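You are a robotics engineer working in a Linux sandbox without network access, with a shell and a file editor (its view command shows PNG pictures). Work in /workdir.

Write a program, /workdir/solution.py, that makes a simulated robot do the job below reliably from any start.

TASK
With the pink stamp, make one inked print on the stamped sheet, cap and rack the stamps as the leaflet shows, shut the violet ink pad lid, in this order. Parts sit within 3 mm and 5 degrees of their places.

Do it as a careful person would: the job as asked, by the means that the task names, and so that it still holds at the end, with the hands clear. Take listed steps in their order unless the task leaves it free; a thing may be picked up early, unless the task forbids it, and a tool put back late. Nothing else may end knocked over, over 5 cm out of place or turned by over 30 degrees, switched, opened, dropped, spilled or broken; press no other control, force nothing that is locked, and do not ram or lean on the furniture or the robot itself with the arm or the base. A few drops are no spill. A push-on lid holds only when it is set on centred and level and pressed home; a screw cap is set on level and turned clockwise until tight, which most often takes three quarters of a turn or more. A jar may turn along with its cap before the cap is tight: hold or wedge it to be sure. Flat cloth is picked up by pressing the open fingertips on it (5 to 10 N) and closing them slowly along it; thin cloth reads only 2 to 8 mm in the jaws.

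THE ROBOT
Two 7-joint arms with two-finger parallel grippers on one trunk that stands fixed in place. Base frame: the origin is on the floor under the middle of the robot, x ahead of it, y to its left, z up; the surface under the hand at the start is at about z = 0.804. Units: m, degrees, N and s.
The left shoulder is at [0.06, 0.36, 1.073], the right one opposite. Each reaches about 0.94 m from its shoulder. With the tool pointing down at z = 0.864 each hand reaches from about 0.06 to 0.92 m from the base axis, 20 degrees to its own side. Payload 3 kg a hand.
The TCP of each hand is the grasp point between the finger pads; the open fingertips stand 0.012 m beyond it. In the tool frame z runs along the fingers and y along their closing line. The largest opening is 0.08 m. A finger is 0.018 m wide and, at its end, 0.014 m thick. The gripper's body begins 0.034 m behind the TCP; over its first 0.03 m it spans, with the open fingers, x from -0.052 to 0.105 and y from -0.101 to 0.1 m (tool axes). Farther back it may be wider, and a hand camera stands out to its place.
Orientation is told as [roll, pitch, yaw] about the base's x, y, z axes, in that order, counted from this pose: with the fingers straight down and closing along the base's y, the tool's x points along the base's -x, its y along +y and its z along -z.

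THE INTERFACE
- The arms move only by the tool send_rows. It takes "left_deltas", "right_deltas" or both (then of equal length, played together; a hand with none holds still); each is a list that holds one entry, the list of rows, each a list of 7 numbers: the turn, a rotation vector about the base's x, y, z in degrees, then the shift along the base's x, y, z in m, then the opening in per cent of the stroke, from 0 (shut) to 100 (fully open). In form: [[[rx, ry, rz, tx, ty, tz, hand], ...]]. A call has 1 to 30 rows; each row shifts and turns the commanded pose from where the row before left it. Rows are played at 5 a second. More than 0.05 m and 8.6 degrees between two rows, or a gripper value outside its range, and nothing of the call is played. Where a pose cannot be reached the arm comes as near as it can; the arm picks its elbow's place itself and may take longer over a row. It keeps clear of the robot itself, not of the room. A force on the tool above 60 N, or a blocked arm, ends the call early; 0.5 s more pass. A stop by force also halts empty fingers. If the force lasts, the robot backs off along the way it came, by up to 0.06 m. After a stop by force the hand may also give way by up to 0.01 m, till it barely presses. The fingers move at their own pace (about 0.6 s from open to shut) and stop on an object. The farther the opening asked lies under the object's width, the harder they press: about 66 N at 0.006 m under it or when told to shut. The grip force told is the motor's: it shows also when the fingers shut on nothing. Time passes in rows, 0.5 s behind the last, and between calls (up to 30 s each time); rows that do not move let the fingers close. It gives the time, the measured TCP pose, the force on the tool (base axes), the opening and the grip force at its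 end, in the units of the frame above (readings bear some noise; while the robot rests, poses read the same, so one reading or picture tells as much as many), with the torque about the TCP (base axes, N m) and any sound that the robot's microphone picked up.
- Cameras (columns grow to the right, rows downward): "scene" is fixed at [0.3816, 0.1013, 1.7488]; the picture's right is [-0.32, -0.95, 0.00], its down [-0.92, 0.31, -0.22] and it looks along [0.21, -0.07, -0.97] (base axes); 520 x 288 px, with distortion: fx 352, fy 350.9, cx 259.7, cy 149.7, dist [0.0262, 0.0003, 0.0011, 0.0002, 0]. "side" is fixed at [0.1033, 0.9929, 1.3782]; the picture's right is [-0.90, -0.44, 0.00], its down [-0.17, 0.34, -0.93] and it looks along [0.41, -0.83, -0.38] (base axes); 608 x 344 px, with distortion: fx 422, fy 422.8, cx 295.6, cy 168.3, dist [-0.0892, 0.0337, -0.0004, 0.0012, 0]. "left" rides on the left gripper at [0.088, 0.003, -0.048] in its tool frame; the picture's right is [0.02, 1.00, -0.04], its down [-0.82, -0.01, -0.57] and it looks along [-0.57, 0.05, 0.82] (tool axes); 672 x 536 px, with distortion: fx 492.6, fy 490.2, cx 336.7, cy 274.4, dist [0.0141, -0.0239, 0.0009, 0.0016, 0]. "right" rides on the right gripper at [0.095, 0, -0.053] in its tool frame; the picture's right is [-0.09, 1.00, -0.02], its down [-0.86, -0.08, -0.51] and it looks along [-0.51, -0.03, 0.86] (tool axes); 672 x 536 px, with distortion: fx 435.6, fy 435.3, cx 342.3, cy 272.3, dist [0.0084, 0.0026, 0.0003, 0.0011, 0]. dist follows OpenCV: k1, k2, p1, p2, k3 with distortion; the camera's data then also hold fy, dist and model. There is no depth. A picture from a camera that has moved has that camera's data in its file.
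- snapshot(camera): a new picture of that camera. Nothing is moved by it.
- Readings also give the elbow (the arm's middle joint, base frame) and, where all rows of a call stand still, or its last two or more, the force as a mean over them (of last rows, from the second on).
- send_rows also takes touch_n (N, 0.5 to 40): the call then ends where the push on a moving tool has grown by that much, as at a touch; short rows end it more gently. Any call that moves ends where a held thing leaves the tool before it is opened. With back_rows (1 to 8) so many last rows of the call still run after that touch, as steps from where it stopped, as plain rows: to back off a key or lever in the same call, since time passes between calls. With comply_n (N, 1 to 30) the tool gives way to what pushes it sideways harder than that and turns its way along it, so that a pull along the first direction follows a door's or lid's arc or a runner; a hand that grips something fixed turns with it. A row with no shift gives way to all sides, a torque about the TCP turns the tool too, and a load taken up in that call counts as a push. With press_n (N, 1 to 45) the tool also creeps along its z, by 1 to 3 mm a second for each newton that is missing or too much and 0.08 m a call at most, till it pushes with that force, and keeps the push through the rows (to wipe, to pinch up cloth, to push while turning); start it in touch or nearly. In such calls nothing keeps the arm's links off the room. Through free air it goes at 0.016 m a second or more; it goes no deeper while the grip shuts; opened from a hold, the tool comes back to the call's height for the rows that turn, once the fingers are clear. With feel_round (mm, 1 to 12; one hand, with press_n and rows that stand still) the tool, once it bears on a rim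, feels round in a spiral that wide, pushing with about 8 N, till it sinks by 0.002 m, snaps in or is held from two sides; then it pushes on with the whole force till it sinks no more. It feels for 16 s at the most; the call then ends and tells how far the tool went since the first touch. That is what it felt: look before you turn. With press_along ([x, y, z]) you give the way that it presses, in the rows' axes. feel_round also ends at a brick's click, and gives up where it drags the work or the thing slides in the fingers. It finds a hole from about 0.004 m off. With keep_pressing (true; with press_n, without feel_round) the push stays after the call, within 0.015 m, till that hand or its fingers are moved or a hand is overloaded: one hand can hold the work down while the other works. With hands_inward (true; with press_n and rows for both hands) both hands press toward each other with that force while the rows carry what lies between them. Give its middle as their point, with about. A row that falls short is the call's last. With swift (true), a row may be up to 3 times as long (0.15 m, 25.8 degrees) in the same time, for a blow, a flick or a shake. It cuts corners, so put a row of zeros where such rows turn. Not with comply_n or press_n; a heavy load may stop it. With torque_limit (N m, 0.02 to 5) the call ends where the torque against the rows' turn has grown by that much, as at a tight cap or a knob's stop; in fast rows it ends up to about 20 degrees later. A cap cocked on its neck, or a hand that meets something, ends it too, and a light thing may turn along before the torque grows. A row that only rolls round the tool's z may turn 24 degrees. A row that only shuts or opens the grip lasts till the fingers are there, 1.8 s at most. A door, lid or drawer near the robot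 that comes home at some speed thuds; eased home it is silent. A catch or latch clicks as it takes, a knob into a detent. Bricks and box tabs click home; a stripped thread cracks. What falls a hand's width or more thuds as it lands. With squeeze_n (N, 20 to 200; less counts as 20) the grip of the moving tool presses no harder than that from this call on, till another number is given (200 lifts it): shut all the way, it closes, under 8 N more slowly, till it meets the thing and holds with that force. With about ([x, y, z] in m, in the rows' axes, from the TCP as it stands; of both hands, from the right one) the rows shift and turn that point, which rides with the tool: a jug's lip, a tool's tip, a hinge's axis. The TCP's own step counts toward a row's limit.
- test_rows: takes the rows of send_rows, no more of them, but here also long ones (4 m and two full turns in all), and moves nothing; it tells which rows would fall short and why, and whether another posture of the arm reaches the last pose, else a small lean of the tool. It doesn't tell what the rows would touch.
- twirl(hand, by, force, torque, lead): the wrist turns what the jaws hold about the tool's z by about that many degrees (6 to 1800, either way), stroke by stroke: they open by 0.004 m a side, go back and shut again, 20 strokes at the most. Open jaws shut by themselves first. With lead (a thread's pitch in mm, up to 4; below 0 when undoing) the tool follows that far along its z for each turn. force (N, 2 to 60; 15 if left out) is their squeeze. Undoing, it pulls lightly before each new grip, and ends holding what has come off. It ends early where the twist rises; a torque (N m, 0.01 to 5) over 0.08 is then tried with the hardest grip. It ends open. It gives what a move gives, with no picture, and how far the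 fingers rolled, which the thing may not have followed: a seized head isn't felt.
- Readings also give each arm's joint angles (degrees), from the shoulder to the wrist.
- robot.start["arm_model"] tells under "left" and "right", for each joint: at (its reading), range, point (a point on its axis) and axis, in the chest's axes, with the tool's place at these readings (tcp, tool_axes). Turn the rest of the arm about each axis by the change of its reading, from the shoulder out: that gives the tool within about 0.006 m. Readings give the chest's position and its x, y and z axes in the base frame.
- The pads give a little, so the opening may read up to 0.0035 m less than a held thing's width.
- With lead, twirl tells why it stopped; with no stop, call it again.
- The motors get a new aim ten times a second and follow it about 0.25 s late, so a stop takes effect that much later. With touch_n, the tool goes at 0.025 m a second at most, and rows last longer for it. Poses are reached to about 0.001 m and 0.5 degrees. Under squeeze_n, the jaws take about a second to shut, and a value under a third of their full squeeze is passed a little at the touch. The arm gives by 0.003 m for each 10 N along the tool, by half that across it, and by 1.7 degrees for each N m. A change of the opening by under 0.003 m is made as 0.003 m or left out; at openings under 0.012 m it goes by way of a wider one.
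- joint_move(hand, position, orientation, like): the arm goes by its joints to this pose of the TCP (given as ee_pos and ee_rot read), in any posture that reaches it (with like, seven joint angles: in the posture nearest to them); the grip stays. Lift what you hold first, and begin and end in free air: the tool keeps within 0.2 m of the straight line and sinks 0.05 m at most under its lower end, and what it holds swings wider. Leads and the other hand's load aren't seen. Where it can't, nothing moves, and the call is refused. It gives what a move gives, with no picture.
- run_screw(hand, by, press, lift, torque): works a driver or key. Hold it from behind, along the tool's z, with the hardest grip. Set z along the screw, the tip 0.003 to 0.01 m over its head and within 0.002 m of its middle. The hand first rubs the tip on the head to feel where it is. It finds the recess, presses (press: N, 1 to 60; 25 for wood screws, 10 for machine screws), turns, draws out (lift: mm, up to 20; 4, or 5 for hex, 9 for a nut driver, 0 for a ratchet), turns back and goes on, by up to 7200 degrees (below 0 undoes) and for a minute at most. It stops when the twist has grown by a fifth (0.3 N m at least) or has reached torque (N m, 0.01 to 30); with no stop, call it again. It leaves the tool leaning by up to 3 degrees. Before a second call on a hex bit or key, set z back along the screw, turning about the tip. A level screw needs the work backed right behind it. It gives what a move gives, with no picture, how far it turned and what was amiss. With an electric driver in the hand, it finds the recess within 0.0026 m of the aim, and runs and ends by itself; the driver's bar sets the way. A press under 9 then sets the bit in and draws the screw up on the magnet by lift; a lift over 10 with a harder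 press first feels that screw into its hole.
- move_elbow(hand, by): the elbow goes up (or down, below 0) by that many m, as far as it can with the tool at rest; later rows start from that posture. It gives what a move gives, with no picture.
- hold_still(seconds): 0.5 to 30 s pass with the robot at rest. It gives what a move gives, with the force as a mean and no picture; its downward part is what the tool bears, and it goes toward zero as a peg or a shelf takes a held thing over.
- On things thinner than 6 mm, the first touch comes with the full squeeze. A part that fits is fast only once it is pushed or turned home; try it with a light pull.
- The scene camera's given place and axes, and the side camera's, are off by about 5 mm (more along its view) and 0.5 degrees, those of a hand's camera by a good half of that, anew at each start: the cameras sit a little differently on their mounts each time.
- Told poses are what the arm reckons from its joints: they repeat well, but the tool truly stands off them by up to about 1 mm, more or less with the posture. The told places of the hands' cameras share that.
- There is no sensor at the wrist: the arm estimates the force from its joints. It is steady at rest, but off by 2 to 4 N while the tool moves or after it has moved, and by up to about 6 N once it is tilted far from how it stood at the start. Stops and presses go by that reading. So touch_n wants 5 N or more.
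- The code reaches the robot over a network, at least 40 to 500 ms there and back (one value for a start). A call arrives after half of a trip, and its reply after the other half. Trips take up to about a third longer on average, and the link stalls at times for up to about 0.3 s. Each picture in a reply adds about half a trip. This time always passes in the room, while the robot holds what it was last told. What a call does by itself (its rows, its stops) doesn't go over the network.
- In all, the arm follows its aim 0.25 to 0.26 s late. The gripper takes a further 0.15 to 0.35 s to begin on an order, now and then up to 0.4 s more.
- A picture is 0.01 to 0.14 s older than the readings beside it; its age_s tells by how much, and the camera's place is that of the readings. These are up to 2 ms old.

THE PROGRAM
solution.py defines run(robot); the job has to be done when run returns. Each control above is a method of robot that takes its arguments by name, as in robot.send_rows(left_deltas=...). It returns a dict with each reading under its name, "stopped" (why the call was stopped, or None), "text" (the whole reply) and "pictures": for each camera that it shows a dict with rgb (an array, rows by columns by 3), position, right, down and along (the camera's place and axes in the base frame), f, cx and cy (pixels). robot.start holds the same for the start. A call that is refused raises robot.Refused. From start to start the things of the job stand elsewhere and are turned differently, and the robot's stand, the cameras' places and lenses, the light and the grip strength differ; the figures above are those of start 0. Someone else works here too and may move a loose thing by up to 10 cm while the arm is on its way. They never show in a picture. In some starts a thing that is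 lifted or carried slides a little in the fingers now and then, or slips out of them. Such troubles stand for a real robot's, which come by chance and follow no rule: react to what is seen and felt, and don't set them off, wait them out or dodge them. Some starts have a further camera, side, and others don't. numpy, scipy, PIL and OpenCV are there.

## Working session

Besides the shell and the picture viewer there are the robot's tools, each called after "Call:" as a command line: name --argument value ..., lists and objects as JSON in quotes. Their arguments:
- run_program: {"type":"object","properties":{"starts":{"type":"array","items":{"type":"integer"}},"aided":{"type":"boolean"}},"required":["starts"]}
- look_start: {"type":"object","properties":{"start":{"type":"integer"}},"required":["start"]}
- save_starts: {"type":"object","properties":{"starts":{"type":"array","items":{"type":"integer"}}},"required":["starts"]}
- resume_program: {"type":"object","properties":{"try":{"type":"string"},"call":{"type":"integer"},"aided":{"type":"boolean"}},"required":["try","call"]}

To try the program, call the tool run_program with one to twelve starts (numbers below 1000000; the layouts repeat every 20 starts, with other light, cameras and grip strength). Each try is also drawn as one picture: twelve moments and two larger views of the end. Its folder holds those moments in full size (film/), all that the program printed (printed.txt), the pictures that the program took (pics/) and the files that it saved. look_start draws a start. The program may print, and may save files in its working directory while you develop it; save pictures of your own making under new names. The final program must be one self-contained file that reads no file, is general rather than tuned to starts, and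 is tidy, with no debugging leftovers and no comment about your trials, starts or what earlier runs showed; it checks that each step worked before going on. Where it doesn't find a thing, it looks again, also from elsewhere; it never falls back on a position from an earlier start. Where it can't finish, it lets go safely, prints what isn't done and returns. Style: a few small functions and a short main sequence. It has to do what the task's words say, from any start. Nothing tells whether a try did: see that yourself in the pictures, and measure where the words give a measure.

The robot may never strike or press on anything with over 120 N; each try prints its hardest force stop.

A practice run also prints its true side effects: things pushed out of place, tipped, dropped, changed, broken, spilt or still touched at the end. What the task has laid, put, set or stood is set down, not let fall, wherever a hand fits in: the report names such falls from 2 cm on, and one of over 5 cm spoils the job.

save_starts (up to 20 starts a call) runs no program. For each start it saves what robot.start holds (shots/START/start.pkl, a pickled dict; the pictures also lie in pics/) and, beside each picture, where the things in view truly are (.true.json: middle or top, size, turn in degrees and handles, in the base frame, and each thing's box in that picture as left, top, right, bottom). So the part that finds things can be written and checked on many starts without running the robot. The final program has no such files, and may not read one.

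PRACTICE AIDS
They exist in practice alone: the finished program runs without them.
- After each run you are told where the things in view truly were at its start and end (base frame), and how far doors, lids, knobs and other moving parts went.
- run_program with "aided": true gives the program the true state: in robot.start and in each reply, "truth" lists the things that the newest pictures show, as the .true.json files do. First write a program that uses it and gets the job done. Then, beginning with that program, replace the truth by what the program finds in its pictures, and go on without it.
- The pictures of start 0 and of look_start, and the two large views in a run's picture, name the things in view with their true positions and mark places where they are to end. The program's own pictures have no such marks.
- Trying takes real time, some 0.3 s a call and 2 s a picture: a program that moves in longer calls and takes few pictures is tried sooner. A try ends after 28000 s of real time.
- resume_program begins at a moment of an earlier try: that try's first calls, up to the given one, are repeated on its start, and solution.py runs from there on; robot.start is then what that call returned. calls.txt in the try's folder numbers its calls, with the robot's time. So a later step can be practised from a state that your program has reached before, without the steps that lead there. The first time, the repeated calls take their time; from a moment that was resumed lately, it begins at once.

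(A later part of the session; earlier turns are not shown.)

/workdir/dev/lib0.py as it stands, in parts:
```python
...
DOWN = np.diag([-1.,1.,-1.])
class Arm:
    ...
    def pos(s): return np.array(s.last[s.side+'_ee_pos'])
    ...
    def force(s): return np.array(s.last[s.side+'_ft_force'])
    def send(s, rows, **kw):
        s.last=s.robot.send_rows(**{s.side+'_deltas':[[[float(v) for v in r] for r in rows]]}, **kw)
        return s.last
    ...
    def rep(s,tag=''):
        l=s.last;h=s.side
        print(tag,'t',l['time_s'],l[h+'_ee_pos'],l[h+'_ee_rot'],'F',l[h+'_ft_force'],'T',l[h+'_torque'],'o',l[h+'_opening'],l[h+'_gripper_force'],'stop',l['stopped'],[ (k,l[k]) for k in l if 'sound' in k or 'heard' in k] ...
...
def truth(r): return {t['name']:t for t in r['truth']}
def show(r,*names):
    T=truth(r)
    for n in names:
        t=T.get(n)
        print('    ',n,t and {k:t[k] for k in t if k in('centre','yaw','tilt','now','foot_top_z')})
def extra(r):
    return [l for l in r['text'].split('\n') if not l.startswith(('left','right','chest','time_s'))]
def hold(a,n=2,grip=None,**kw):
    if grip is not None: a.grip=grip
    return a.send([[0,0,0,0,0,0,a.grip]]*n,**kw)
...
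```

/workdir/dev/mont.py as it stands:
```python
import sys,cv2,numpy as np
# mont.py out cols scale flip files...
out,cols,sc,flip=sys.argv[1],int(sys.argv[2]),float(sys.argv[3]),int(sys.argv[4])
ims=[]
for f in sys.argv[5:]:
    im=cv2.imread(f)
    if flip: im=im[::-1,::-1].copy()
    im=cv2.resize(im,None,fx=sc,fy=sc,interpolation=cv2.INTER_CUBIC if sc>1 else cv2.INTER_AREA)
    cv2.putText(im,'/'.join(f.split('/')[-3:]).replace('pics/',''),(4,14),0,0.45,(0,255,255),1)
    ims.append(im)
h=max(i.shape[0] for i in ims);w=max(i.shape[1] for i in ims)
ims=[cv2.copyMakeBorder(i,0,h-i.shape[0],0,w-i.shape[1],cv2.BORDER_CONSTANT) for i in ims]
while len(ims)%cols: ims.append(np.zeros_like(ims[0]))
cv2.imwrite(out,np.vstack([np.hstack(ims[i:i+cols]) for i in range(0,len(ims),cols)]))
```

```bash
cd /workdir; grep -v -e elbow -e chest -e _torque -e _opening -e gripper_force -e ft_force runs/003_start0/printed.txt | head -78 | cut -c1-210; ls runs/003_start0/pics/*.png | xargs -n1 basename | tr '\n' ' '
```

```text
above t 2.0 [0.6146, 0.0325, 0.8838] [-0.1, 0.0, 0.0] F [-0.1, 0.1, 0.0] T [-0.06, -0.1, -0.17] o 0.04 0.1 stop None []
h t 3.0 [0.6146, 0.0321, 0.8839] [0.0, 0.0, 0.0] F [1.0, 0.5, -0.4] T [-0.13, 0.09, -0.17] o 0.04 0.0 stop None []
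h t 3.9 [0.6146, 0.0321, 0.8839] [0.0, 0.0, 0.0] F [1.1, 0.7, -0.4] T [-0.14, 0.08, -0.17] o 0.04 0.0 stop None []
target [0.615 0.032 0.884]
fix t 4.8 [0.6157, 0.0315, 0.8839] [0.0, 0.0, 0.0] F [-0.3, 0.4, -0.7] T [-0.06, -0.05, -0.13] o 0.04 0.1 stop None []
h t 5.7 [0.6156, 0.0315, 0.8839] [0.0, 0.0, 0.0] F [-0.2, 0.4, -0.8] T [-0.06, -0.03, -0.11] o 0.04 0.1 stop None []
down t 7.2 [0.6148, 0.0324, 0.8368] [0.0, 0.0, 0.0] F [-0.1, 1.8, 1.0] T [-0.25, 0.06, 0.07] o 0.04 0.0 stop None []
grip t 8.9 [0.6146, 0.0323, 0.8367] [0.0, 0.0, 0.0] F [-0.5, 1.2, 0.7] T [-0.16, 0.04, 0.07] o 0.0147 65.9 stop None []
[]
lift t 10.2 [0.6148, 0.032, 0.8833] [0.0, 0.0, 0.0] F [1.0, 0.1, -0.3] T [-0.11, 0.1, 0.01] o 0.0147 65.8 stop None []
     pink stamp {'centre': [0.616, 0.032, 0.867], 'yaw': -66.0, 'tilt': 180, 'foot_top_z': [0.851, 0.883]}
over pad t 16.1 [0.5877, -0.0981, 0.8554] [0.0, 0.0, 0.0] F [-0.7, 1.3, -0.3] T [-0.11, -0.03, 0.05] o 0.0145 65.3 stop None []
touch t 18.4 [0.5887, -0.0977, 0.8466] [0.0, 0.0, 0.0] F [-0.4, 1.8, 0.9] T [-0.17, -0.04, 0.08] o 0.0145 65.7 stop stopped in row 8 (right hand): the force on the tool changed by as much as was asked; the comm
["stopped in row 8 (right hand): the force on the tool changed by as much as was asked; the commanded pose now lies on the row's line, as far along as the tool got"]
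press t 20.1 [0.5892, -0.0977, 0.8469] [0.0, -0.2, 0.0] F [-1.6, 0.1, 13.0] T [-0.32, -0.01, 0.04] o 0.0145 65.9 stop None []
[]
     pink stamp {'centre': [0.59, -0.097, 0.831], 'yaw': -66.0, 'tilt': 180, 'foot_top_z': [0.815, 0.847]}
     violet ink pad {'centre': [0.588, -0.098, 0.809], 'yaw': -123.0, 'tilt': 0, 'foot_top_z': [0.804, 0.815]}
up t 21.7 [0.5867, -0.0978, 0.879] [0.2, 0.2, 0.0] F [-0.5, 1.7, -1.1] T [-0.15, -0.07, -0.08] o 0.0145 65.8 stop None []
     pink stamp {'centre': [0.587, -0.097, 0.863], 'yaw': -66.0, 'tilt': 180, 'foot_top_z': [0.846, 0.879]}
     violet ink pad {'centre': [0.588, -0.098, 0.809], 'yaw': -123.0, 'tilt': 0, 'foot_top_z': [0.804, 0.815]}
over sheet t 28.0 [0.626, -0.2696, 0.8464] [0.1, 0.1, -0.2] F [0.0, 0.3, 1.2] T [-0.02, -0.05, 0.02] o 0.0145 66.4 stop None []
touch t 30.5 [0.6264, -0.2695, 0.8373] [0.1, 0.1, -0.2] F [-0.4, 1.2, 2.1] T [-0.11, -0.13, 0.02] o 0.0145 66.0 stop stopped in row 9 (right hand): the force on the tool changed by as much as was asked; the com
["stopped in row 9 (right hand): the force on the tool changed by as much as was asked; the commanded pose now lies on the row's line, as far along as the tool got"]
press t 32.2 [0.6276, -0.2696, 0.8366] [0.0, -0.2, -0.2] F [-2.2, -1.0, 13.1] T [-0.1, -0.15, 0.05] o 0.0145 66.0 stop None []
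[]
     pink stamp {'centre': [0.628, -0.269, 0.82], 'yaw': -67.0, 'tilt': 180, 'foot_top_z': [0.804, 0.836]}
up t 34.0 [0.6243, -0.2705, 0.8765] [0.2, 0.2, -0.2] F [0.3, 0.4, -0.9] T [-0.06, -0.18, -0.03] o 0.0145 65.3 stop None []
     pink stamp {'centre': [0.625, -0.27, 0.861], 'yaw': -67.0, 'tilt': 180, 'foot_top_z': [0.844, 0.877]}
mate t 41.1 [0.5001, -0.1197, 1.0041] [90.4, -0.1, -0.1] F [1.6, 0.5, -6.6] T [0.55, -0.39, -0.13] o 0.0145 65.6 stop None []
above cap t 45.2 [0.5584, 0.1325, 0.8645] [-0.1, 0.0, -0.1] F [-0.9, 0.6, 0.5] T [-0.14, -0.15, 0.0] o 0.0439 0.0 stop None []
near t 47.6 [0.5579, 0.1342, 0.824] [-0.1, -0.1, -0.1] F [0.1, -1.2, 0.4] T [0.14, 0.07, 0.12] o 0.0439 0.1 stop None []
touch t 50.5 [0.558, 0.1333, 0.817] [0.0, 0.0, -0.1] F [-0.6, -1.3, 0.9] T [0.14, -0.03, 0.12] o 0.0439 0.0 stop stopped in row 11 (left hand): the force on the tool changed by as much as was asked; the command
["stopped in row 11 (left hand): the force on the tool changed by as much as was asked; the commanded pose now lies on the row's line, as far along as the tool got"]
ready t 51.5 [0.558, 0.1333, 0.817] [0.0, 0.0, 0.5] F [-0.9, -1.0, 0.3] T [0.16, -0.08, 0.16] o 0.0439 0.1 stop None []
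grip t 53.8 [0.5584, 0.1326, 0.8169] [0.0, 0.0, 0.4] F [-0.7, -0.4, 1.4] T [0.04, -0.06, 0.07] o 0.025 66.0 stop None []
[]
lift t 55.3 [0.5578, 0.133, 0.8841] [0.1, 0.2, -0.1] F [-0.1, -0.5, 0.3] T [0.0, -0.11, 0.06] o 0.025 65.8 stop None []
     pink stamp cap {'centre': [0.557, 0.133, 0.877], 'yaw': -86.0, 'tilt': 0, 'foot_top_z': [0.872, 0.882]}
m t 60.1 [0.4998, 0.0999, 1.0047] [-90.0, -0.2, 0.5] F [1.6, -0.7, 5.0] T [0.11, 0.24, -0.52] o 0.025 65.8 stop None []
mate t 65.2 [0.5003, 0.012, 1.0043] [145.7, 90.0, -124.4] F [1.0, -0.2, 5.0] T [0.27, 0.22, -0.46] o 0.025 65.6 stop None []
mate t 69.6 [0.5001, -0.0598, 1.0038] [89.9, 0.1, 0.0] F [1.6, 0.3, -6.7] T [0.57, -0.32, -0.33] o 0.0145 66.1 stop None []
time_s: 69.6
left_ee_pos: [0.5004, 0.012, 1.0042]
left_ee_rot: [142.9, 89.9, -127.2]
left_joint angles: [14.9, 12.6, 4.8, 135.8, 106.3, 79.2, 30.0]
right_ee_pos: [0.5001, -0.0598, 1.0038]
right_ee_rot: [89.9, 0.1, 0.0]
right_joint angles: [16.6, 10.7, -3.4, 138.6, 101.7, 83.7, -59.8]
right joints allow a turn about the tool's z of: [170.0, -140.0]
     pink stamp {'centre': [0.501, -0.044, 1.004], 'yaw': 0.0, 'tilt': 90, 'foot_top_z': [0.988, 1.02]}
     pink stamp cap {'centre': [0.5, 0.005, 1.004], 'yaw': 0.0, 'tilt': 90, 'foot_top_z': [0.99, 1.018]}
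mate t 73.6 [0.5007, -0.0406, 1.0041] [90.4, -0.1, -0.1] F [2.8, -0.2, -6.5] T [0.62, -0.36, 0.03] o 0.0145 65.9 stop None []
     pink stamp {'centre': [0.502, -0.023, 1.004], 'yaw': 1.0, 'tilt': 90, 'foot_top_z': [0.988, 1.02]}
     pink stamp cap {'centre': [0.5, 0.005, 1.004], 'yaw': 0.0, 'tilt': 90, 'foot_top_z': [0.99, 1.018]}
push t 75.6 [0.5012, -0.0386, 1.0039] [90.4, -0.1, 0.0] F [1.1, -0.6, -5.6] T [0.5, -0.35, -0.14] o 0.0145 65.9 stop None []
      L [0.5004 0.012  1.0042] [ 2.2 -0.2  5.5] []
     pink stamp {'centre': [0.502, -0.022, 1.004], 'yaw': 1.0, 'tilt': 90, 'foot_top_z': [0.988, 1.02]}
     pink stamp cap {'centre': [0.5, 0.005, 1.004], 'yaw': 0.0, 'tilt': 90, 'foot_top_z': [0.99, 1.018]}
push t 77.3 [0.5004, -0.0374, 1.0041] [90.4, -0.1, 0.0] F [2.5, -0.2, -5.9] T [0.57, -0.44, -0.01] o 0.0145 66.3 stop None []
      L [0.5004 0.012  1.0042] [ 2.1 -0.3  5.6] []
push t 78.6 [0.5001, -0.0356, 1.0041] [90.4, -0.1, 0.0] F [2.5, -1.8, -6.0] T [0.59, -0.36, -0.05] o 0.0145 65.7 stop None []
      L [0.5004 0.012  1.0042] [ 2.1 -0.3  5.6] []
push t 79.9 [0.5008, -0.034, 1.0041] [90.4, -0.1, 0.0] F [1.5, -2.0, -6.8] T [0.69, -0.3, -0.18] o 0.0145 65.9 stop None []
      L [0.5004 0.012  1.0042] [ 2.2 -0.3  5.5] []
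     pink stamp {'centre': [0.502, -0.018, 1.004], 'yaw': 1.0, 'tilt': 90, 'foot_top_z': [0.988, 1.02]}
     pink stamp cap {'centre': [0.5, 0.005, 1.004], 'yaw': 0.0, 'tilt': 90, 'foot_top_z': [0.99, 1.018]}
push t 81.6 [0.5001, -0.0326, 1.0043] [90.4, -0.1, 0.0] F [2.5, -1.6, -6.2] T [0.68, -0.3, -0.11] o 0.0145 66.1 stop None []
      L [0.5004 0.0121 1.0042] [ 2.2 -0.2  5.5] []
push t 82.9 [0.5009, -0.0316, 1.0042] [90.4, -0.1, -0.1] F [0.7, -3.5, -5.8] T [0.61, -0.3, -0.24] o 0.0145 65.4 stop None []
      L [0.5005 0.0127 1.0039] [2.8 2.3 5.1] []
push t 84.2 [0.5009, -0.031, 1.0041] [90.3, -0.1, -0.2] F [1.1, -4.1, -5.8] T [0.57, -0.29, -0.26] o 0.0145 65.9 stop None []
      L [0.5004 0.0134 1.004 ] [1.7 3.5 5.6] []
     pink stamp {'centre': [0.502, -0.015, 1.004], 'yaw': 1.0, 'tilt': 90, 'foot_top_z': [0.988, 1.02]}
     pink stamp cap {'centre': [0.5, 0.006, 1.004], 'yaw': 0.0, 'tilt': 90, 'foot_top_z': [0.99, 1.018]}
push t 85.9 [0.5014, -0.0303, 1.0039] [90.3, -0.1, -0.2] F [1.2, -5.1, -5.3] T [0.59, -0.29, -0.21] o 0.0145 66.5 stop None []
      L [0.5007 0.0141 1.0038] [2.2 4.2 5.6] []
push t 87.2 [0.501, -0.0294, 1.0038] [90.4, -0.1, -0.2] F [1.6, -7.2, -4.8] T [0.56, -0.36, -0.15] o 0.0145 66.3 stop None []
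000_left.png 000_right.png 000_scene.png 000_side.png 008_right.png 011_right.png 021_right.png 023_right.png 033_right.png 035_right.png 050_left.png 053_left.png 065_left.png 066_right.png 067_scene.png 068_side.png 072_left.png 073_right.png 076_right.png 080_right.png 085_right.png 090_right.png 095_right.png 099_right.png 104_right.png 109_right.png 112_left.png 113_right.png 
```

```bash
cd /workdir; P=runs/003_start0/pics; python3 dev/mont.py v/a.png 3 0.9 1 $P/011_right.png $P/035_right.png $P/053_left.png $P/065_left.png $P/066_right.png $P/068_side.png $P/072_left.png $P/112_left.png $P/113_right.png
```

```text
(no output)
```

View /workdir/v/a.png

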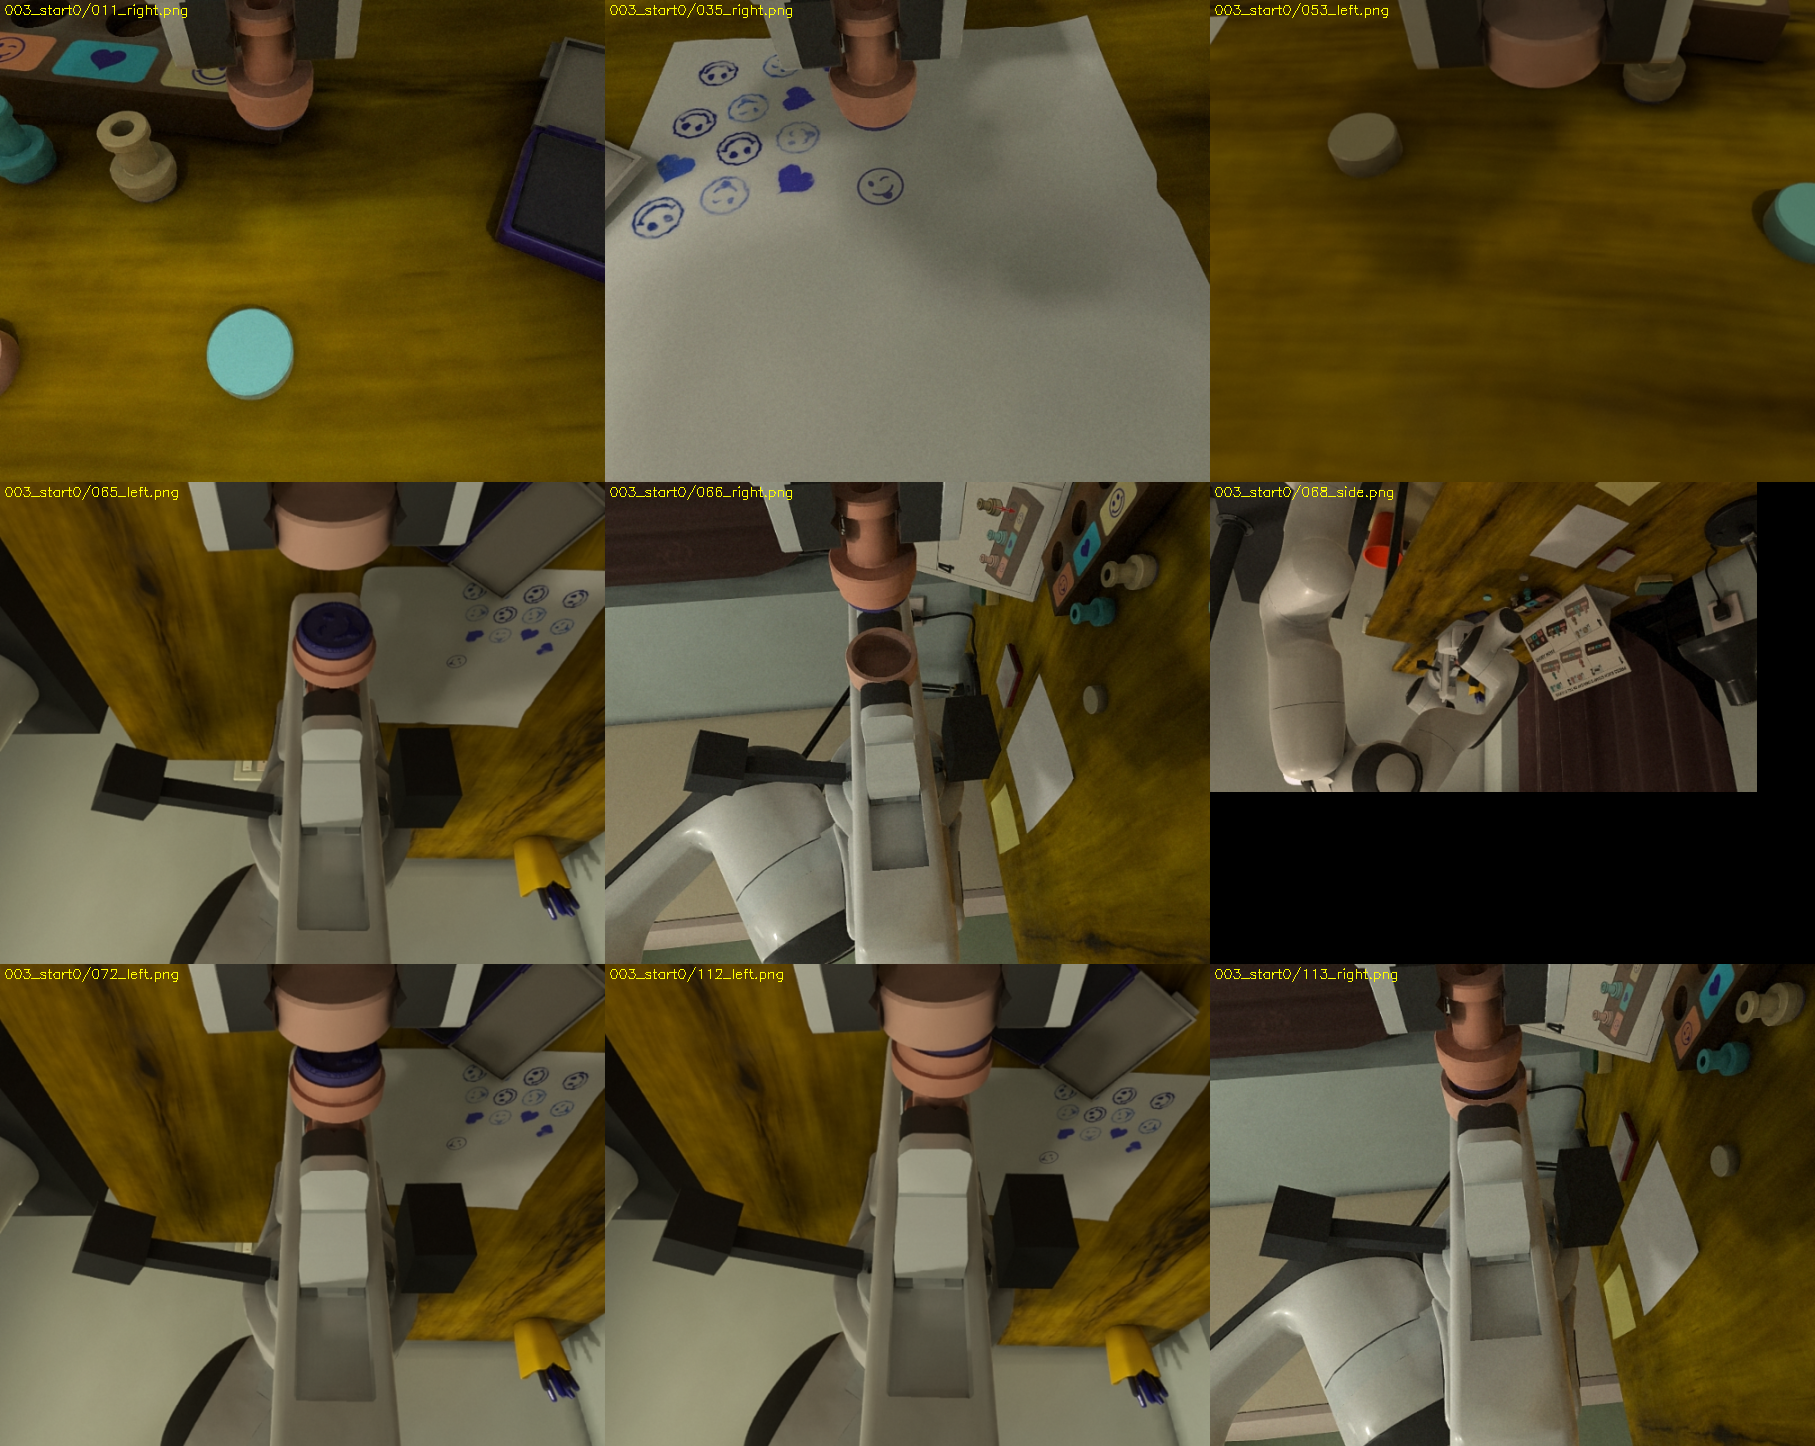

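```bash
cd /workdir; sed -n 52,64p runs/003_start0/calls.txt; cat dev/lib0.py > solution.py; cat >> solution.py <<'E'
def run(robot):
    R=Arm(robot,'right');L=Arm(robot,'left');R.grip=L.grip=0
    R.send([[0,0,0,-0.0016,0.005,0,0],[0]*7]);R.rep('s')
    for c in ['left','right']: r=robot.snapshot(camera=c)
    for i in range(24):
        r=R.send([[0,0,0,0,0.002,0,0],[0]*7,[0]*7]);L.last=r;print(R.pos,R.force,'L',L.pos,L.force,round(L.pos[1]-R.pos[1],4),extra(r))
        if abs(R.force[1])>45 or 'click' in r['text']: break
    print(r.keys())
    for c in ['left','right']: r=robot.snapshot(camera=c)
    show(r,'pink stamp','pink stamp cap')
    for i in range(3):
        r=R.send([[0,0,0,0,0.002,0,0],[0]*7,[0]*7]);L.last=r;print(R.pos,R.force,'L',L.pos,L.force,round(L.pos[1]-R.pos[1],4),extra(r))
    r=robot.snapshot(camera=c);show(r,'pink stamp','pink stamp cap')
    while L.force[1]>2:
        r=R.send([[0,0,0,0,-0.002,0,0],[0]*7,[0]*7]);L.last=r;print(R.pos,R.force,'L',L.pos,L.force,round(L.pos[1]-R.pos[1],4),extra(r))
    hold(L,1,60);L.send([[0,0,0,0,0.03,0,60]])
    for c in ['left','right']: r=robot.snapshot(camera=c)
    show(r,'pink stamp','pink stamp cap')
E
```

```text
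52 68.7 s send_rows
53 69.6 s send_rows
54 69.8 s snapshot
55 70.1 s snapshot
56 70.5 s snapshot
57 70.8 s snapshot
58 71.8 s send_rows
59 72.7 s send_rows
60 73.6 s send_rows
61 73.9 s snapshot
62 74.2 s snapshot
63 75.6 s send_rows
64 75.8 s snapshot
```

Call:
resume_program --try "003_start0" --call 62 --aided true

```text
start 0: the program ran to its end; ended at 143 s after 58 calls; force stops 0; side effects: stamp pink is still touched; picture: runs/004_start0/film.png
truly, at the start (base frame, m): pink stamp middle [0.615, 0.032, 0.82], turned -66.0 degrees; stamped sheet middle [0.626, -0.27, 0.805], its own corners [[0.533, -0.16, 0.807], [0.519, -0.372, 0.805], [0.724, -0.383, 0.808], [0.732, -0.168, 0.805]], 100% lying open; wooden stamp stand middle [0.699, 0.096, 0.816], turned -105.0 degrees; teal stamp middle [0.644, 0.137, 0.82], turned 71.0 degrees; cream stamp middle [0.629, 0.085, 0.82], turned 82.0 degrees; pink stamp cap middle [0.558, 0.133, 0.81], turned -86.0 degrees; teal stamp cap middle [0.554, 0.045, 0.81], turned -99.0 degrees; cream stamp cap middle [0.594, 0.2, 0.81], turned -103.0 degrees; violet ink pad lid middle [0.639, -0.13, 0.814], turned to 173.4 degrees (shut 0.0, open 178.0); violet ink pad middle [0.588, -0.098, 0.809], turned -123.0 degrees; blank white sheet middle [0.625, 0.403, 0.805], its own corners [[0.548, 0.506, 0.807], [0.554, 0.297, 0.808], [0.702, 0.301, 0.805], [0.696, 0.511, 0.805]], 100% lying open; stamp stand leaflet middle [0.871, 0.048, 0.931], turned -88.0 degrees; red ink pad lid middle [0.763, 0.39, 0.816], turned to -0.0 degrees (shut 0.0, open 178.0); red ink pad middle [0.763, 0.389, 0.809], turned -86.0 degrees
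truly, at the end (base frame, m): pink stamp middle [0.5, -0.007, 1.004], turned 1.0 degrees; stamped sheet middle [0.626, -0.27, 0.805], its own corners [[0.533, -0.16, 0.807], [0.519, -0.372, 0.805], [0.724, -0.383, 0.808], [0.732, -0.168, 0.805]], 100% lying open; wooden stamp stand middle [0.699, 0.096, 0.816], turned -105.0 degrees; teal stamp middle [0.644, 0.137, 0.82], turned 71.0 degrees; cream stamp middle [0.629, 0.085, 0.82], turned 82.0 degrees; pink stamp cap middle [0.499, 0.007, 1.004], turned 0.0 degrees; teal stamp cap middle [0.554, 0.045, 0.81], turned -99.0 degrees; cream stamp cap middle [0.594, 0.2, 0.81], turned -103.0 degrees; violet ink pad lid middle [0.639, -0.13, 0.813], turned to 173.6 degrees (shut 0.0, open 178.0); violet ink pad middle [0.588, -0.098, 0.809], turned -123.0 degrees; stamp stand leaflet middle [0.871, 0.048, 0.931], turned -88.0 degrees; blank white sheet middle [0.625, 0.403, 0.805], its own corners [[0.548, 0.506, 0.807], [0.554, 0.297, 0.808], [0.702, 0.301, 0.805], [0.696, 0.511, 0.805]], 100% lying open
truly, parts that move: violet ink pad lid turns from 0 (shut) to 178 (open) degrees: 173.4 at the start, 173.4 to 173.6 on the way, 173.6 at the end; red ink pad lid turns from 0 (shut) to 178 (open) degrees: -0 at the start, -0 to -0 on the way, -0 at the end
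 [0.5051 0.0328 1.0019] [ 0.9 41.7  3.2] 0.0351 []
     pink stamp {'centre': [0.505, 0.014, 1.002], 'yaw': 1.0, 'tilt': 90, 'foot_top_z': [0.986, 1.017]}
     pink stamp cap {'centre': [0.505, 0.028, 1.002], 'yaw': 1.0, 'tilt': 90, 'foot_top_z': [0.987, 1.016]}
[ 0.5044 -0.0029  1.002 ] [  1.4 -42.4  -4.2] L [0.505  0.0322 1.0019] [ 0.9 40.4  3.3] 0.0351 []
[ 0.5043 -0.0042  1.002 ] [  1.9 -39.9  -3.9] L [0.505  0.0313 1.0019] [ 0.8 37.9  4. ] 0.0355 []
[ 0.5039 -0.0051  1.0025] [  2.5 -37.9  -4.2] L [0.5045 0.0302 1.0024] [ 0.4 36.   3.9] 0.0353 []
[ 0.5039 -0.0058  1.0022] [  2.4 -36.2  -4. ] L [0.5044 0.0295 1.0023] [ 0.6 33.7  3.3] 0.0353 []
[ 0.5035 -0.0069  1.0025] [  2.4 -33.6  -4.1] L [0.5044 0.0283 1.0027] [ 1.2 32.7  3.4] 0.0352 []
[ 0.5032 -0.0081  1.0025] [  2.9 -30.4  -5.6] L [0.5039 0.0275 1.0026] [ 0.9 31.2  3.2] 0.0356 []
[ 0.503  -0.0089  1.0027] [  2.  -29.3  -4.8] L [0.504  0.0264 1.0027] [ 1.7 28.6  3.1] 0.0353 []
[ 0.5027 -0.0102  1.0022] [  2.2 -26.8  -4.8] L [0.5033 0.0253 1.0025] [ 1.1 27.1  3. ] 0.0355 []
[ 0.5023 -0.0109  1.0028] [  2.6 -25.5  -6.3] L [0.5033 0.0246 1.0029] [ 0.9 25.1  4.2] 0.0355 []
[ 0.5022 -0.012   1.0026] [  1.5 -23.7  -5.9] L [0.5031 0.0233 1.0032] [ 1.6 21.6  3.9] 0.0353 []
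[ 0.5019 -0.0126  1.0029] [  2.  -21.9  -5.2] L [0.5025 0.0227 1.0029] [ 1.6 20.6  2.9] 0.0353 []
[ 0.5015 -0.0139  1.0026] [  1.7 -19.5  -5.2] L [0.5024 0.0215 1.0029] [ 1.2 18.2  3.6] 0.0354 []
[ 0.501  -0.0146  1.0027] [  3.4 -17.7  -5.6] L [0.502  0.0206 1.0032] [ 1.  17.   2.7] 0.0352 []
[ 0.501  -0.0159  1.0027] [  1.6 -15.2  -6.5] L [0.5015 0.0198 1.0033] [ 1.4 15.1  3.3] 0.0357 []
[ 0.5006 -0.017   1.0031] [  1.7 -12.9  -7.1] L [0.5016 0.0183 1.0035] [ 1.6 13.   4.1] 0.0353 []
[ 0.5003 -0.0182  1.0031] [  2.1 -10.7  -7. ] L [0.501  0.0171 1.0037] [ 1.5 10.7  4.6] 0.0353 []
[ 0.5    -0.0191  1.0035] [ 2.2 -8.7 -7.3] L [0.5009 0.0165 1.0041] [1.8 8.8 5. ] 0.0356 []
[ 0.4995 -0.0201  1.0035] [ 3.6 -7.7 -6.4] L [0.5006 0.0156 1.0044] [1.6 7.3 4.9] 0.0357 []
[ 0.4994 -0.021   1.0038] [ 2.8 -5.8 -7.3] L [0.5004 0.0145 1.0044] [1.2 5.4 4.5] 0.0355 []
[ 0.4991 -0.0221  1.0034] [ 2.1 -2.4 -6.8] L [0.5001 0.0134 1.004 ] [1.4 3.7 4.1] 0.0355 []
[ 0.4989 -0.023   1.004 ] [ 2.8 -0.9 -8.2] L [0.4998 0.0122 1.0046] [1.6 0.1 5.1] 0.0352 []
     pink stamp {'centre': [0.5, -0.007, 1.004], 'yaw': 1.0, 'tilt': 90, 'foot_top_z': [0.988, 1.02]}
     pink stamp cap {'centre': [0.499, 0.007, 1.004], 'yaw': 0.0, 'tilt': 90, 'foot_top_z': [0.99, 1.019]}
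```

```bash
cd /workdir; head -27 runs/004_start0/printed.txt | cut -c1-200; P=runs/004_start0/pics; F=($(ls $P/*left.png $P/*right.png | grep -v /000_)); echo ${F[@]}; python3 - ${F[@]} <<'E'
import sys,cv2,numpy as np
ims=[cv2.resize(cv2.imread(f)[::-1,::-1][:220,190:490],None,fx=1.6,fy=1.6,interpolation=cv2.INTER_CUBIC) for f in sys.argv[1:]]
ims.append(ims[0]*0)
cv2.imwrite('v/a.png',np.vstack([np.hstack(ims[:4]),np.hstack(ims[4:8])]))
E
```

```text
s t 75.4 [0.499, -0.0349, 1.004] [90.4, -0.1, 0.0] F [1.2, -1.2, -6.5] T [0.6, -0.3, -0.24] o 0.0145 65.9 stop None []
[ 0.4989 -0.0327  1.004 ] [ 1.8 -0.3 -5.6] L [0.5003 0.0119 1.0042] [ 2.3 -0.2  5.5] 0.0446 []
[ 0.499  -0.0312  1.0041] [ 3.  -1.  -6.2] L [0.5002 0.0119 1.0042] [ 1.8 -0.3  5.7] 0.0431 []
[ 0.4994 -0.0292  1.0039] [ 2.2 -1.2 -5.8] L [0.5001 0.0119 1.0043] [ 2.2 -0.4  5.5] 0.0411 []
[ 0.499  -0.027   1.0041] [ 2.1 -1.4 -6.1] L [0.5001 0.0119 1.0042] [ 2.3 -0.4  5.4] 0.0389 []
[ 0.4989 -0.0254  1.0043] [ 1.9 -3.7 -6.8] L [0.5    0.0127 1.0041] [2.4 1.9 5.2] 0.0381 []
[ 0.4989 -0.0243  1.0039] [ 2.2 -3.9 -6.1] L [0.4998 0.0128 1.0042] [1.6 2.4 3.3] 0.0371 ['heard: snap']
[ 0.4991 -0.0231  1.0036] [ 2.  -7.1 -6.8] L [0.5004 0.0141 1.0038] [1.4 4.  5. ] 0.0372 []
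[ 0.4996 -0.0221  1.0038] [ 1.6 -9.3 -8.5] L [0.5005 0.0151 1.004 ] [0.2 5.5 5.1] 0.0372 []
[ 0.5001 -0.0208  1.0034] [  2.5 -11.   -6.6] L [0.5011 0.0162 1.0037] [0.8 7.2 3.8] 0.037 []
[ 0.5    -0.0203  1.0036] [  2.6 -12.6  -6.7] L [0.5012 0.0172 1.0039] [0.2 9.4 4.1] 0.0375 []
[ 0.5005 -0.0194  1.0035] [  2.7 -13.7  -7.4] L [0.5016 0.018  1.0036] [ 0.1 11.7  4.6] 0.0374 []
[ 0.5007 -0.0179  1.0033] [  2.9 -16.1  -7.4] L [0.5018 0.0193 1.0033] [ 0.3 14.2  4.6] 0.0372 []
[ 0.5008 -0.0171  1.0031] [  3.7 -17.9  -6.2] L [0.5018 0.0202 1.0031] [-0.2 16.8  4.3] 0.0373 []
[ 0.5014 -0.0157  1.0028] [  1.7 -20.1  -5.3] L [0.5021 0.0215 1.003 ] [ 0.3 18.5  3.8] 0.0372 []
[ 0.5015 -0.015   1.0028] [  2.5 -21.7  -6.6] L [0.5027 0.0222 1.0029] [ 0.3 20.6  6.2] 0.0372 []
[ 0.5018 -0.0141  1.0026] [  1.4 -22.6  -4.7] L [0.5028 0.023  1.0023] [ 0.7 22.   3.4] 0.0371 []
[ 0.5021 -0.0129  1.0029] [  2.5 -25.9  -5.2] L [0.503  0.0243 1.0027] [ 0.3 25.1  4.9] 0.0372 []
[ 0.5025 -0.0121  1.0028] [  1.2 -27.7  -5.2] L [0.5034 0.0253 1.0025] [ 1.2 26.   3.7] 0.0374 []
[ 0.503  -0.0109  1.0028] [  2.1 -31.   -5.8] L [0.5038 0.0263 1.0027] [ 1.9 28.6  4.3] 0.0372 []
[ 0.5026 -0.0099  1.0024] [  2.9 -32.7  -6.6] L [0.5036 0.0271 1.0025] [ 0.8 30.3  5. ] 0.037 []
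[ 0.5033 -0.0089  1.0028] [  1.9 -33.5  -6.2] L [0.5041 0.0281 1.0026] [ 1.6 32.1  5.8] 0.037 []
[ 0.5033 -0.0079  1.0027] [  1.9 -35.6  -6.2] L [0.5042 0.0293 1.0024] [ 1.3 34.4  4.6] 0.0372 []
[ 0.5034 -0.0068  1.0024] [  1.2 -38.2  -4.3] L [0.5045 0.03   1.0023] [ 1.1 36.4  3.7] 0.0368 []
[ 0.5041 -0.006   1.0025] [  1.  -39.9  -4.8] L [0.5049 0.031  1.0023] [ 1.3 38.   3.9] 0.037 []
dict_keys(['stopped', 'text', 'time_s', 'left_ee_pos', 'left_ee_rot', 'left_ft_force', 'left_mean force', 'left_torque', 'left_opening', 'left_gripper_force', 'left_joint angles', 'left_elbow', 'right
     pink stamp {'centre': [0.505, 0.01, 1.002], 'yaw': 0.0, 'tilt': 90, 'foot_top_z': [0.986, 1.018]}
runs/004_start0/pics/075_right.png runs/004_start0/pics/077_left.png runs/004_start0/pics/078_right.png runs/004_start0/pics/109_left.png runs/004_start0/pics/110_right.png runs/004_start0/pics/114_right.png runs/004_start0/pics/143_left.png runs/004_start0/pics/144_right.png
```

View /workdir/v/a.png

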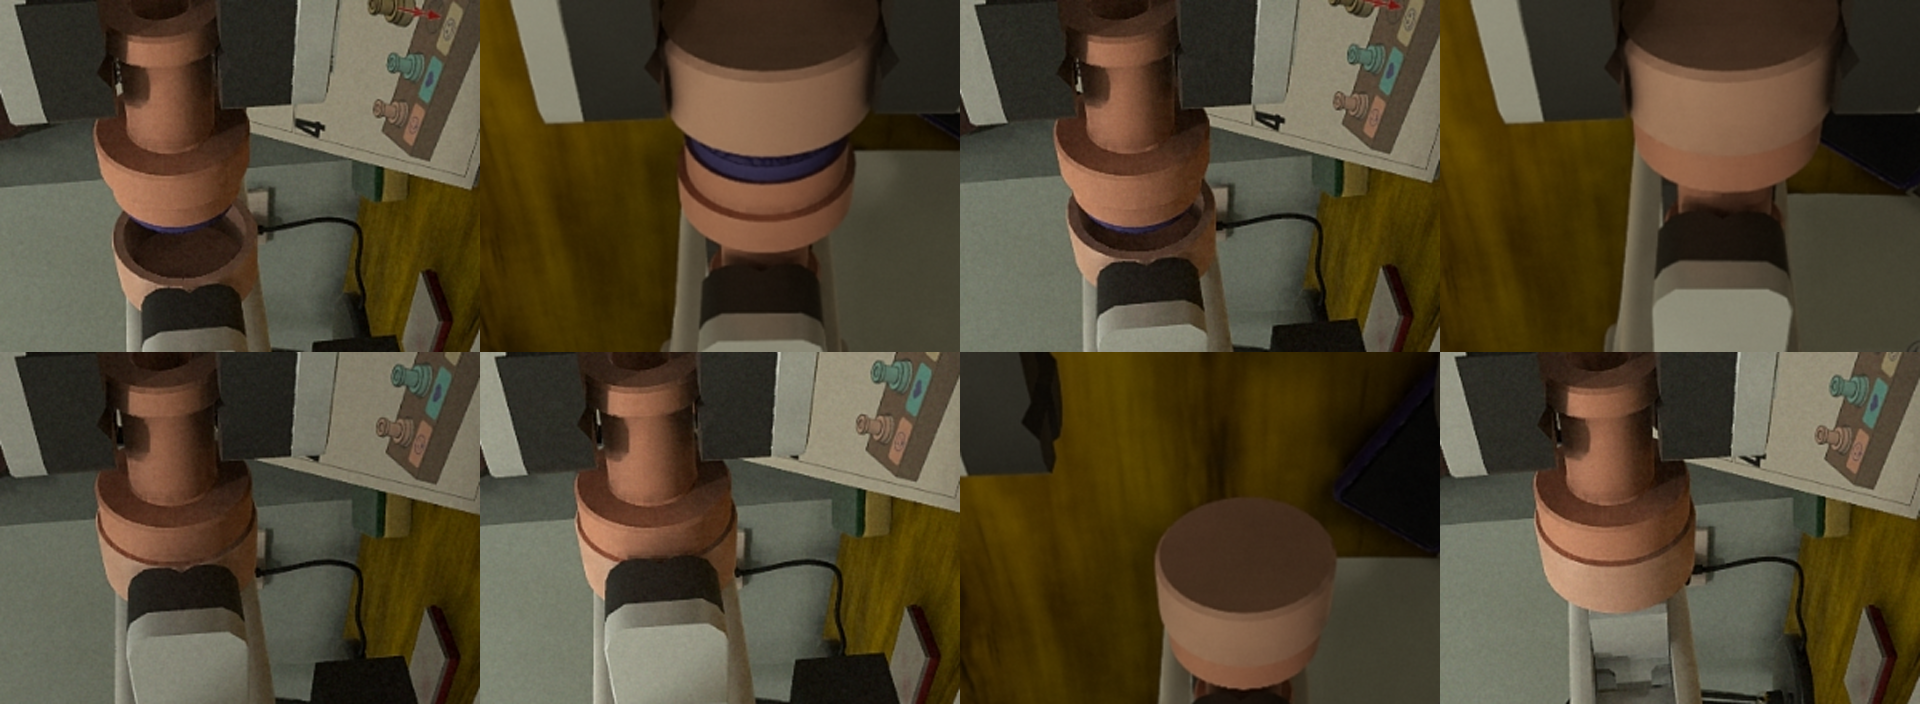

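```bash
cd /workdir; cat > dev/cam.py <<'E'
import numpy as np, cv2, json
def load(f):
    p=json.load(open(f.replace('.png','.json')))
    for k in ('position','right','down','along','dist'): p[k]=np.array(p[k],float)
    p['rgb']=cv2.imread(f)[:,:,::-1].copy(); return p
def proj(p,X):
    d=np.asarray(X)-p['position']; z=d@p['along']; x=d@p['right']/z; y=d@p['down']/z
    k1,k2,p1,p2,k3=p['dist']; r=x*x+y*y; s=1+r*(k1+r*(k2+r*k3))
    return np.stack([p['cx']+p['f']*(x*s+2*p1*x*y+p2*(r+2*x*x)),p['cy']+p['fy']*(y*s+p1*(r+2*y*y)+2*p2*x*y)],-1)
def rect(p,o,u,v,ur,vr,res):
    U,V=np.meshgrid(np.arange(*ur,res),np.arange(*vr,res))
    m=proj(p,np.array(o)+U[...,None]*np.array(u)+V[...,None]*np.array(v)).astype(np.float32)
    return cv2.remap(p['rgb'],m[...,0],m[...,1],cv2.INTER_CUBIC)
E
python3 - <<'E'
import sys; sys.path.insert(0,'dev')
from cam import *
p=load('runs/002_start0/pics/022_right.png')
im=rect(p,[0.613,-0.114,0.813],[-0.54,-0.84,0],[-0.84,0.54,0],(-.06,.06),(-.07,.07),0.0002)[:,:,::-1].copy()
im=(255*(im/255.)**0.7).astype(np.uint8)
for i in range(0,700,50):
    cv2.line(im,(0,i),(10,i),(0,255,255));cv2.line(im,(i,0),(i,10),(0,255,255))
q=cv2.imread('runs/002_start0/pics/025_right.png')[::-1,::-1][160:400,140:540]
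q=cv2.resize((255*(q/255.)**0.7).astype(np.uint8),(1167,700),interpolation=cv2.INTER_CUBIC)
cv2.imwrite('v/a.png',np.hstack([im[:700],q]))
E
```

```text
(no output)
```

View /workdir/v/a.png

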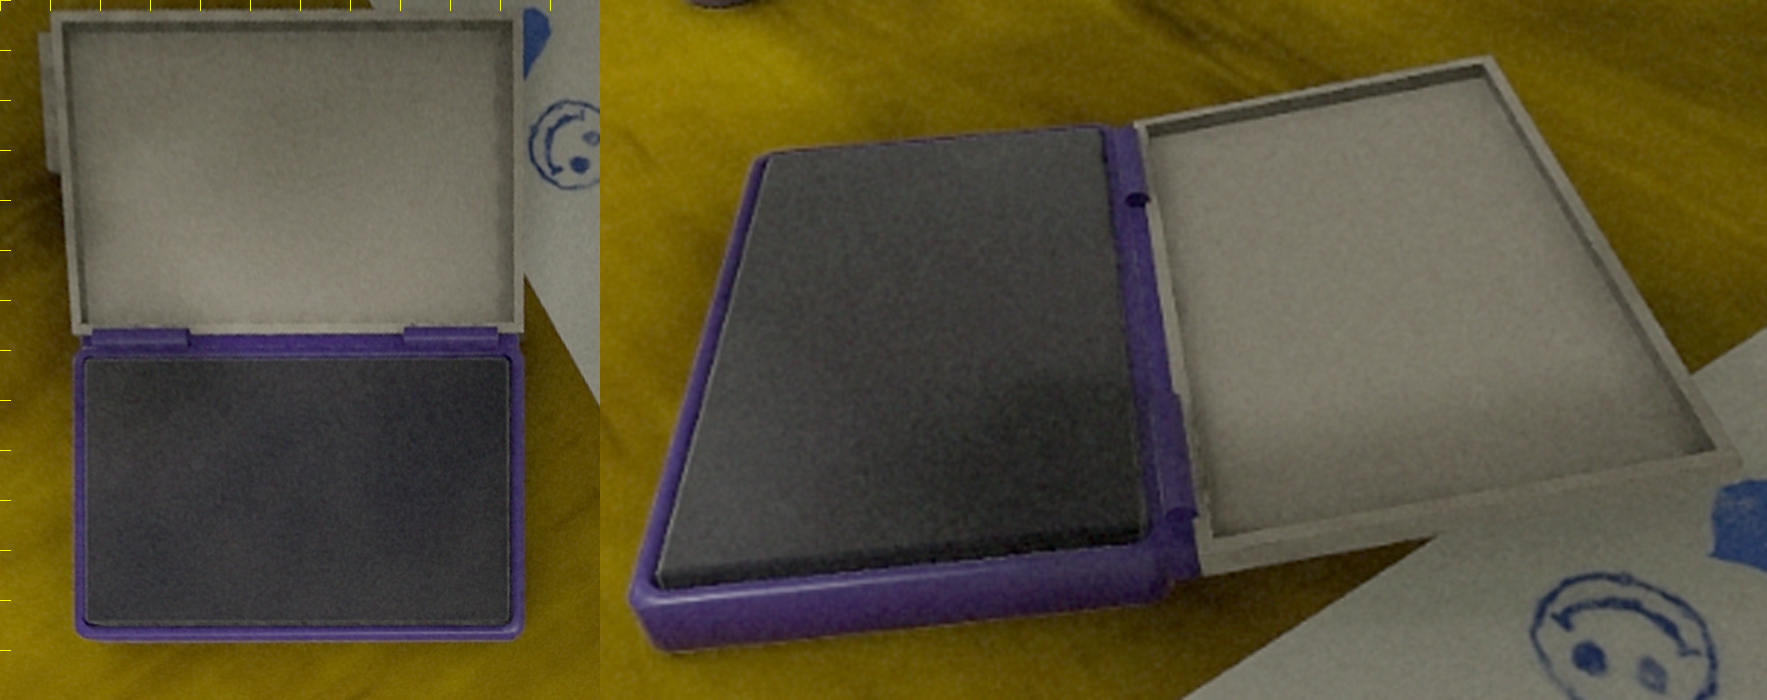

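```bash
cd /workdir; python3 - <<'E'
s=open('dev/lib0.py').read()
s+='''
class Arm(Arm):
    def __init__(s,robot,side):
        super().__init__(robot,side); s.cp=s.pos; s.cr=s.rot
    def send(s,rows,**kw):
        r=super().send(rows,**kw)
        for w in rows:
            s.cr=Rot.from_rotvec(w[:3],degrees=True)*s.cr; s.cp=s.cp+np.array(w[3:6])
        if r['stopped'] or 'press_n' in kw: s.cp=s.pos; s.cr=s.rot
        return r
    def path(s,poses,grip=None,step=0.045,turn=8,**kw):
        if grip is not None: s.grip=grip
        rows=[];p,q=s.cp,s.cr
        for pos,rot in poses:
            rot=q if rot is None else rot
            d=np.array(pos)-p; rv=(rot*q.inv()).as_rotvec(degrees=True)
            n=int(max(1,np.ceil(np.linalg.norm(d)/step),np.ceil(np.linalg.norm(rv)/turn)))
            rows+=[[*(rv/n),*(d/n),s.grip]]*n; p,q=np.array(pos),rot
        for i in range(0,len(rows),30):
            r=s.send(rows[i:i+30],**kw)
            if r['stopped']: break
        return r
    def move(s,pos,rot=None,grip=None,**kw): return s.path([(pos,rot)],grip,**kw)
    def rep(s,tag=''):
        l=s.last;h=s.side
        print(tag,l[h+'_ee_pos'],l[h+'_ee_rot'],'F',l[h+'_ft_force'],'o',l[h+'_opening'],[e[:100] for e in extra(l)])
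Z=np.array([0,0,1.])
def frame(z,y): return Rot.from_matrix(np.stack([np.cross(y,z),y,z],1)@DOWN)
'''
open('dev/lib0.py','w').write(s)
E
cat dev/lib0.py > solution.py; cat >> solution.py <<'E'
def run(robot):
    T=truth(robot.start)
    R=Arm(robot,'right');L=Arm(robot,'left')
    L.move([0.45,0.45,1.15])
    lid=T['violet ink pad lid'];h=np.array(lid['pivot']);ax=np.array(lid['axis']);ax/=np.linalg.norm(ax)
    out=np.cross(ax,Z); a0=180-lid['now']
    def S(): show(robot.snapshot(camera='right'),'violet ink pad lid','violet ink pad')
    def lidpose(a,r,s,n,tilt):
        Q=Rot.from_rotvec(-ax*a,degrees=True)
        q=Rot.from_rotvec(-ax*(a+tilt),degrees=True)*frame(-Z,ax)
        tip=h+Q.apply(out*r+ax*s+Z*n)
        return tip+q.apply(Z)*0.012,q
    R.move(*lidpose(a0,0.045,-0.044,0.05,0),grip=20)
    R.move(*lidpose(a0,0.045,-0.044,0.004,0),step=0.015);R.rep('over');S()
    R.move(*lidpose(a0,0.045,-0.044,-0.003,0),step=0.002);R.rep('in');S()
    hold(R,1,0,squeeze_n=20);R.rep('pinch');S()
    for a in (15,25,35):
        R.path([lidpose(x,0.045,-0.044,-0.003,0) for x in np.linspace(a0,a,4)[1:]]);a0=a;R.rep('a%d'%a);S()
    hold(R,1,20);R.rep('open');S()
    R.move(*lidpose(a0,0.045,-0.044,0.04,0),step=0.015);S()
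    # push with shut fingers, upright
    q=frame(-Z,ax)
    def edge(a,gap): 
        a=np.radians(a); return h+out*(0.062*np.cos(a)+0.009+0.004*np.sin(a)+gap)+Z*(0.062*np.sin(a)+0.002),q
    p,_=edge(a0,0.008)
    R.move(p+Z*0.04,q,0);R.move(p,q,step=0.015);S()
    for a in (45,60,75,90,110):
        R.path([edge(x,0) for x in np.linspace(a0,a,4)],step=0.005);a0=a;R.rep('a%d'%a);S()
    p=R.cp
    for k in (1,2,3):
        R.move(p-out*0.01*k-Z*0.005*k,q,step=0.005);R.rep('k');S()
E
```

```text
(no output)
```

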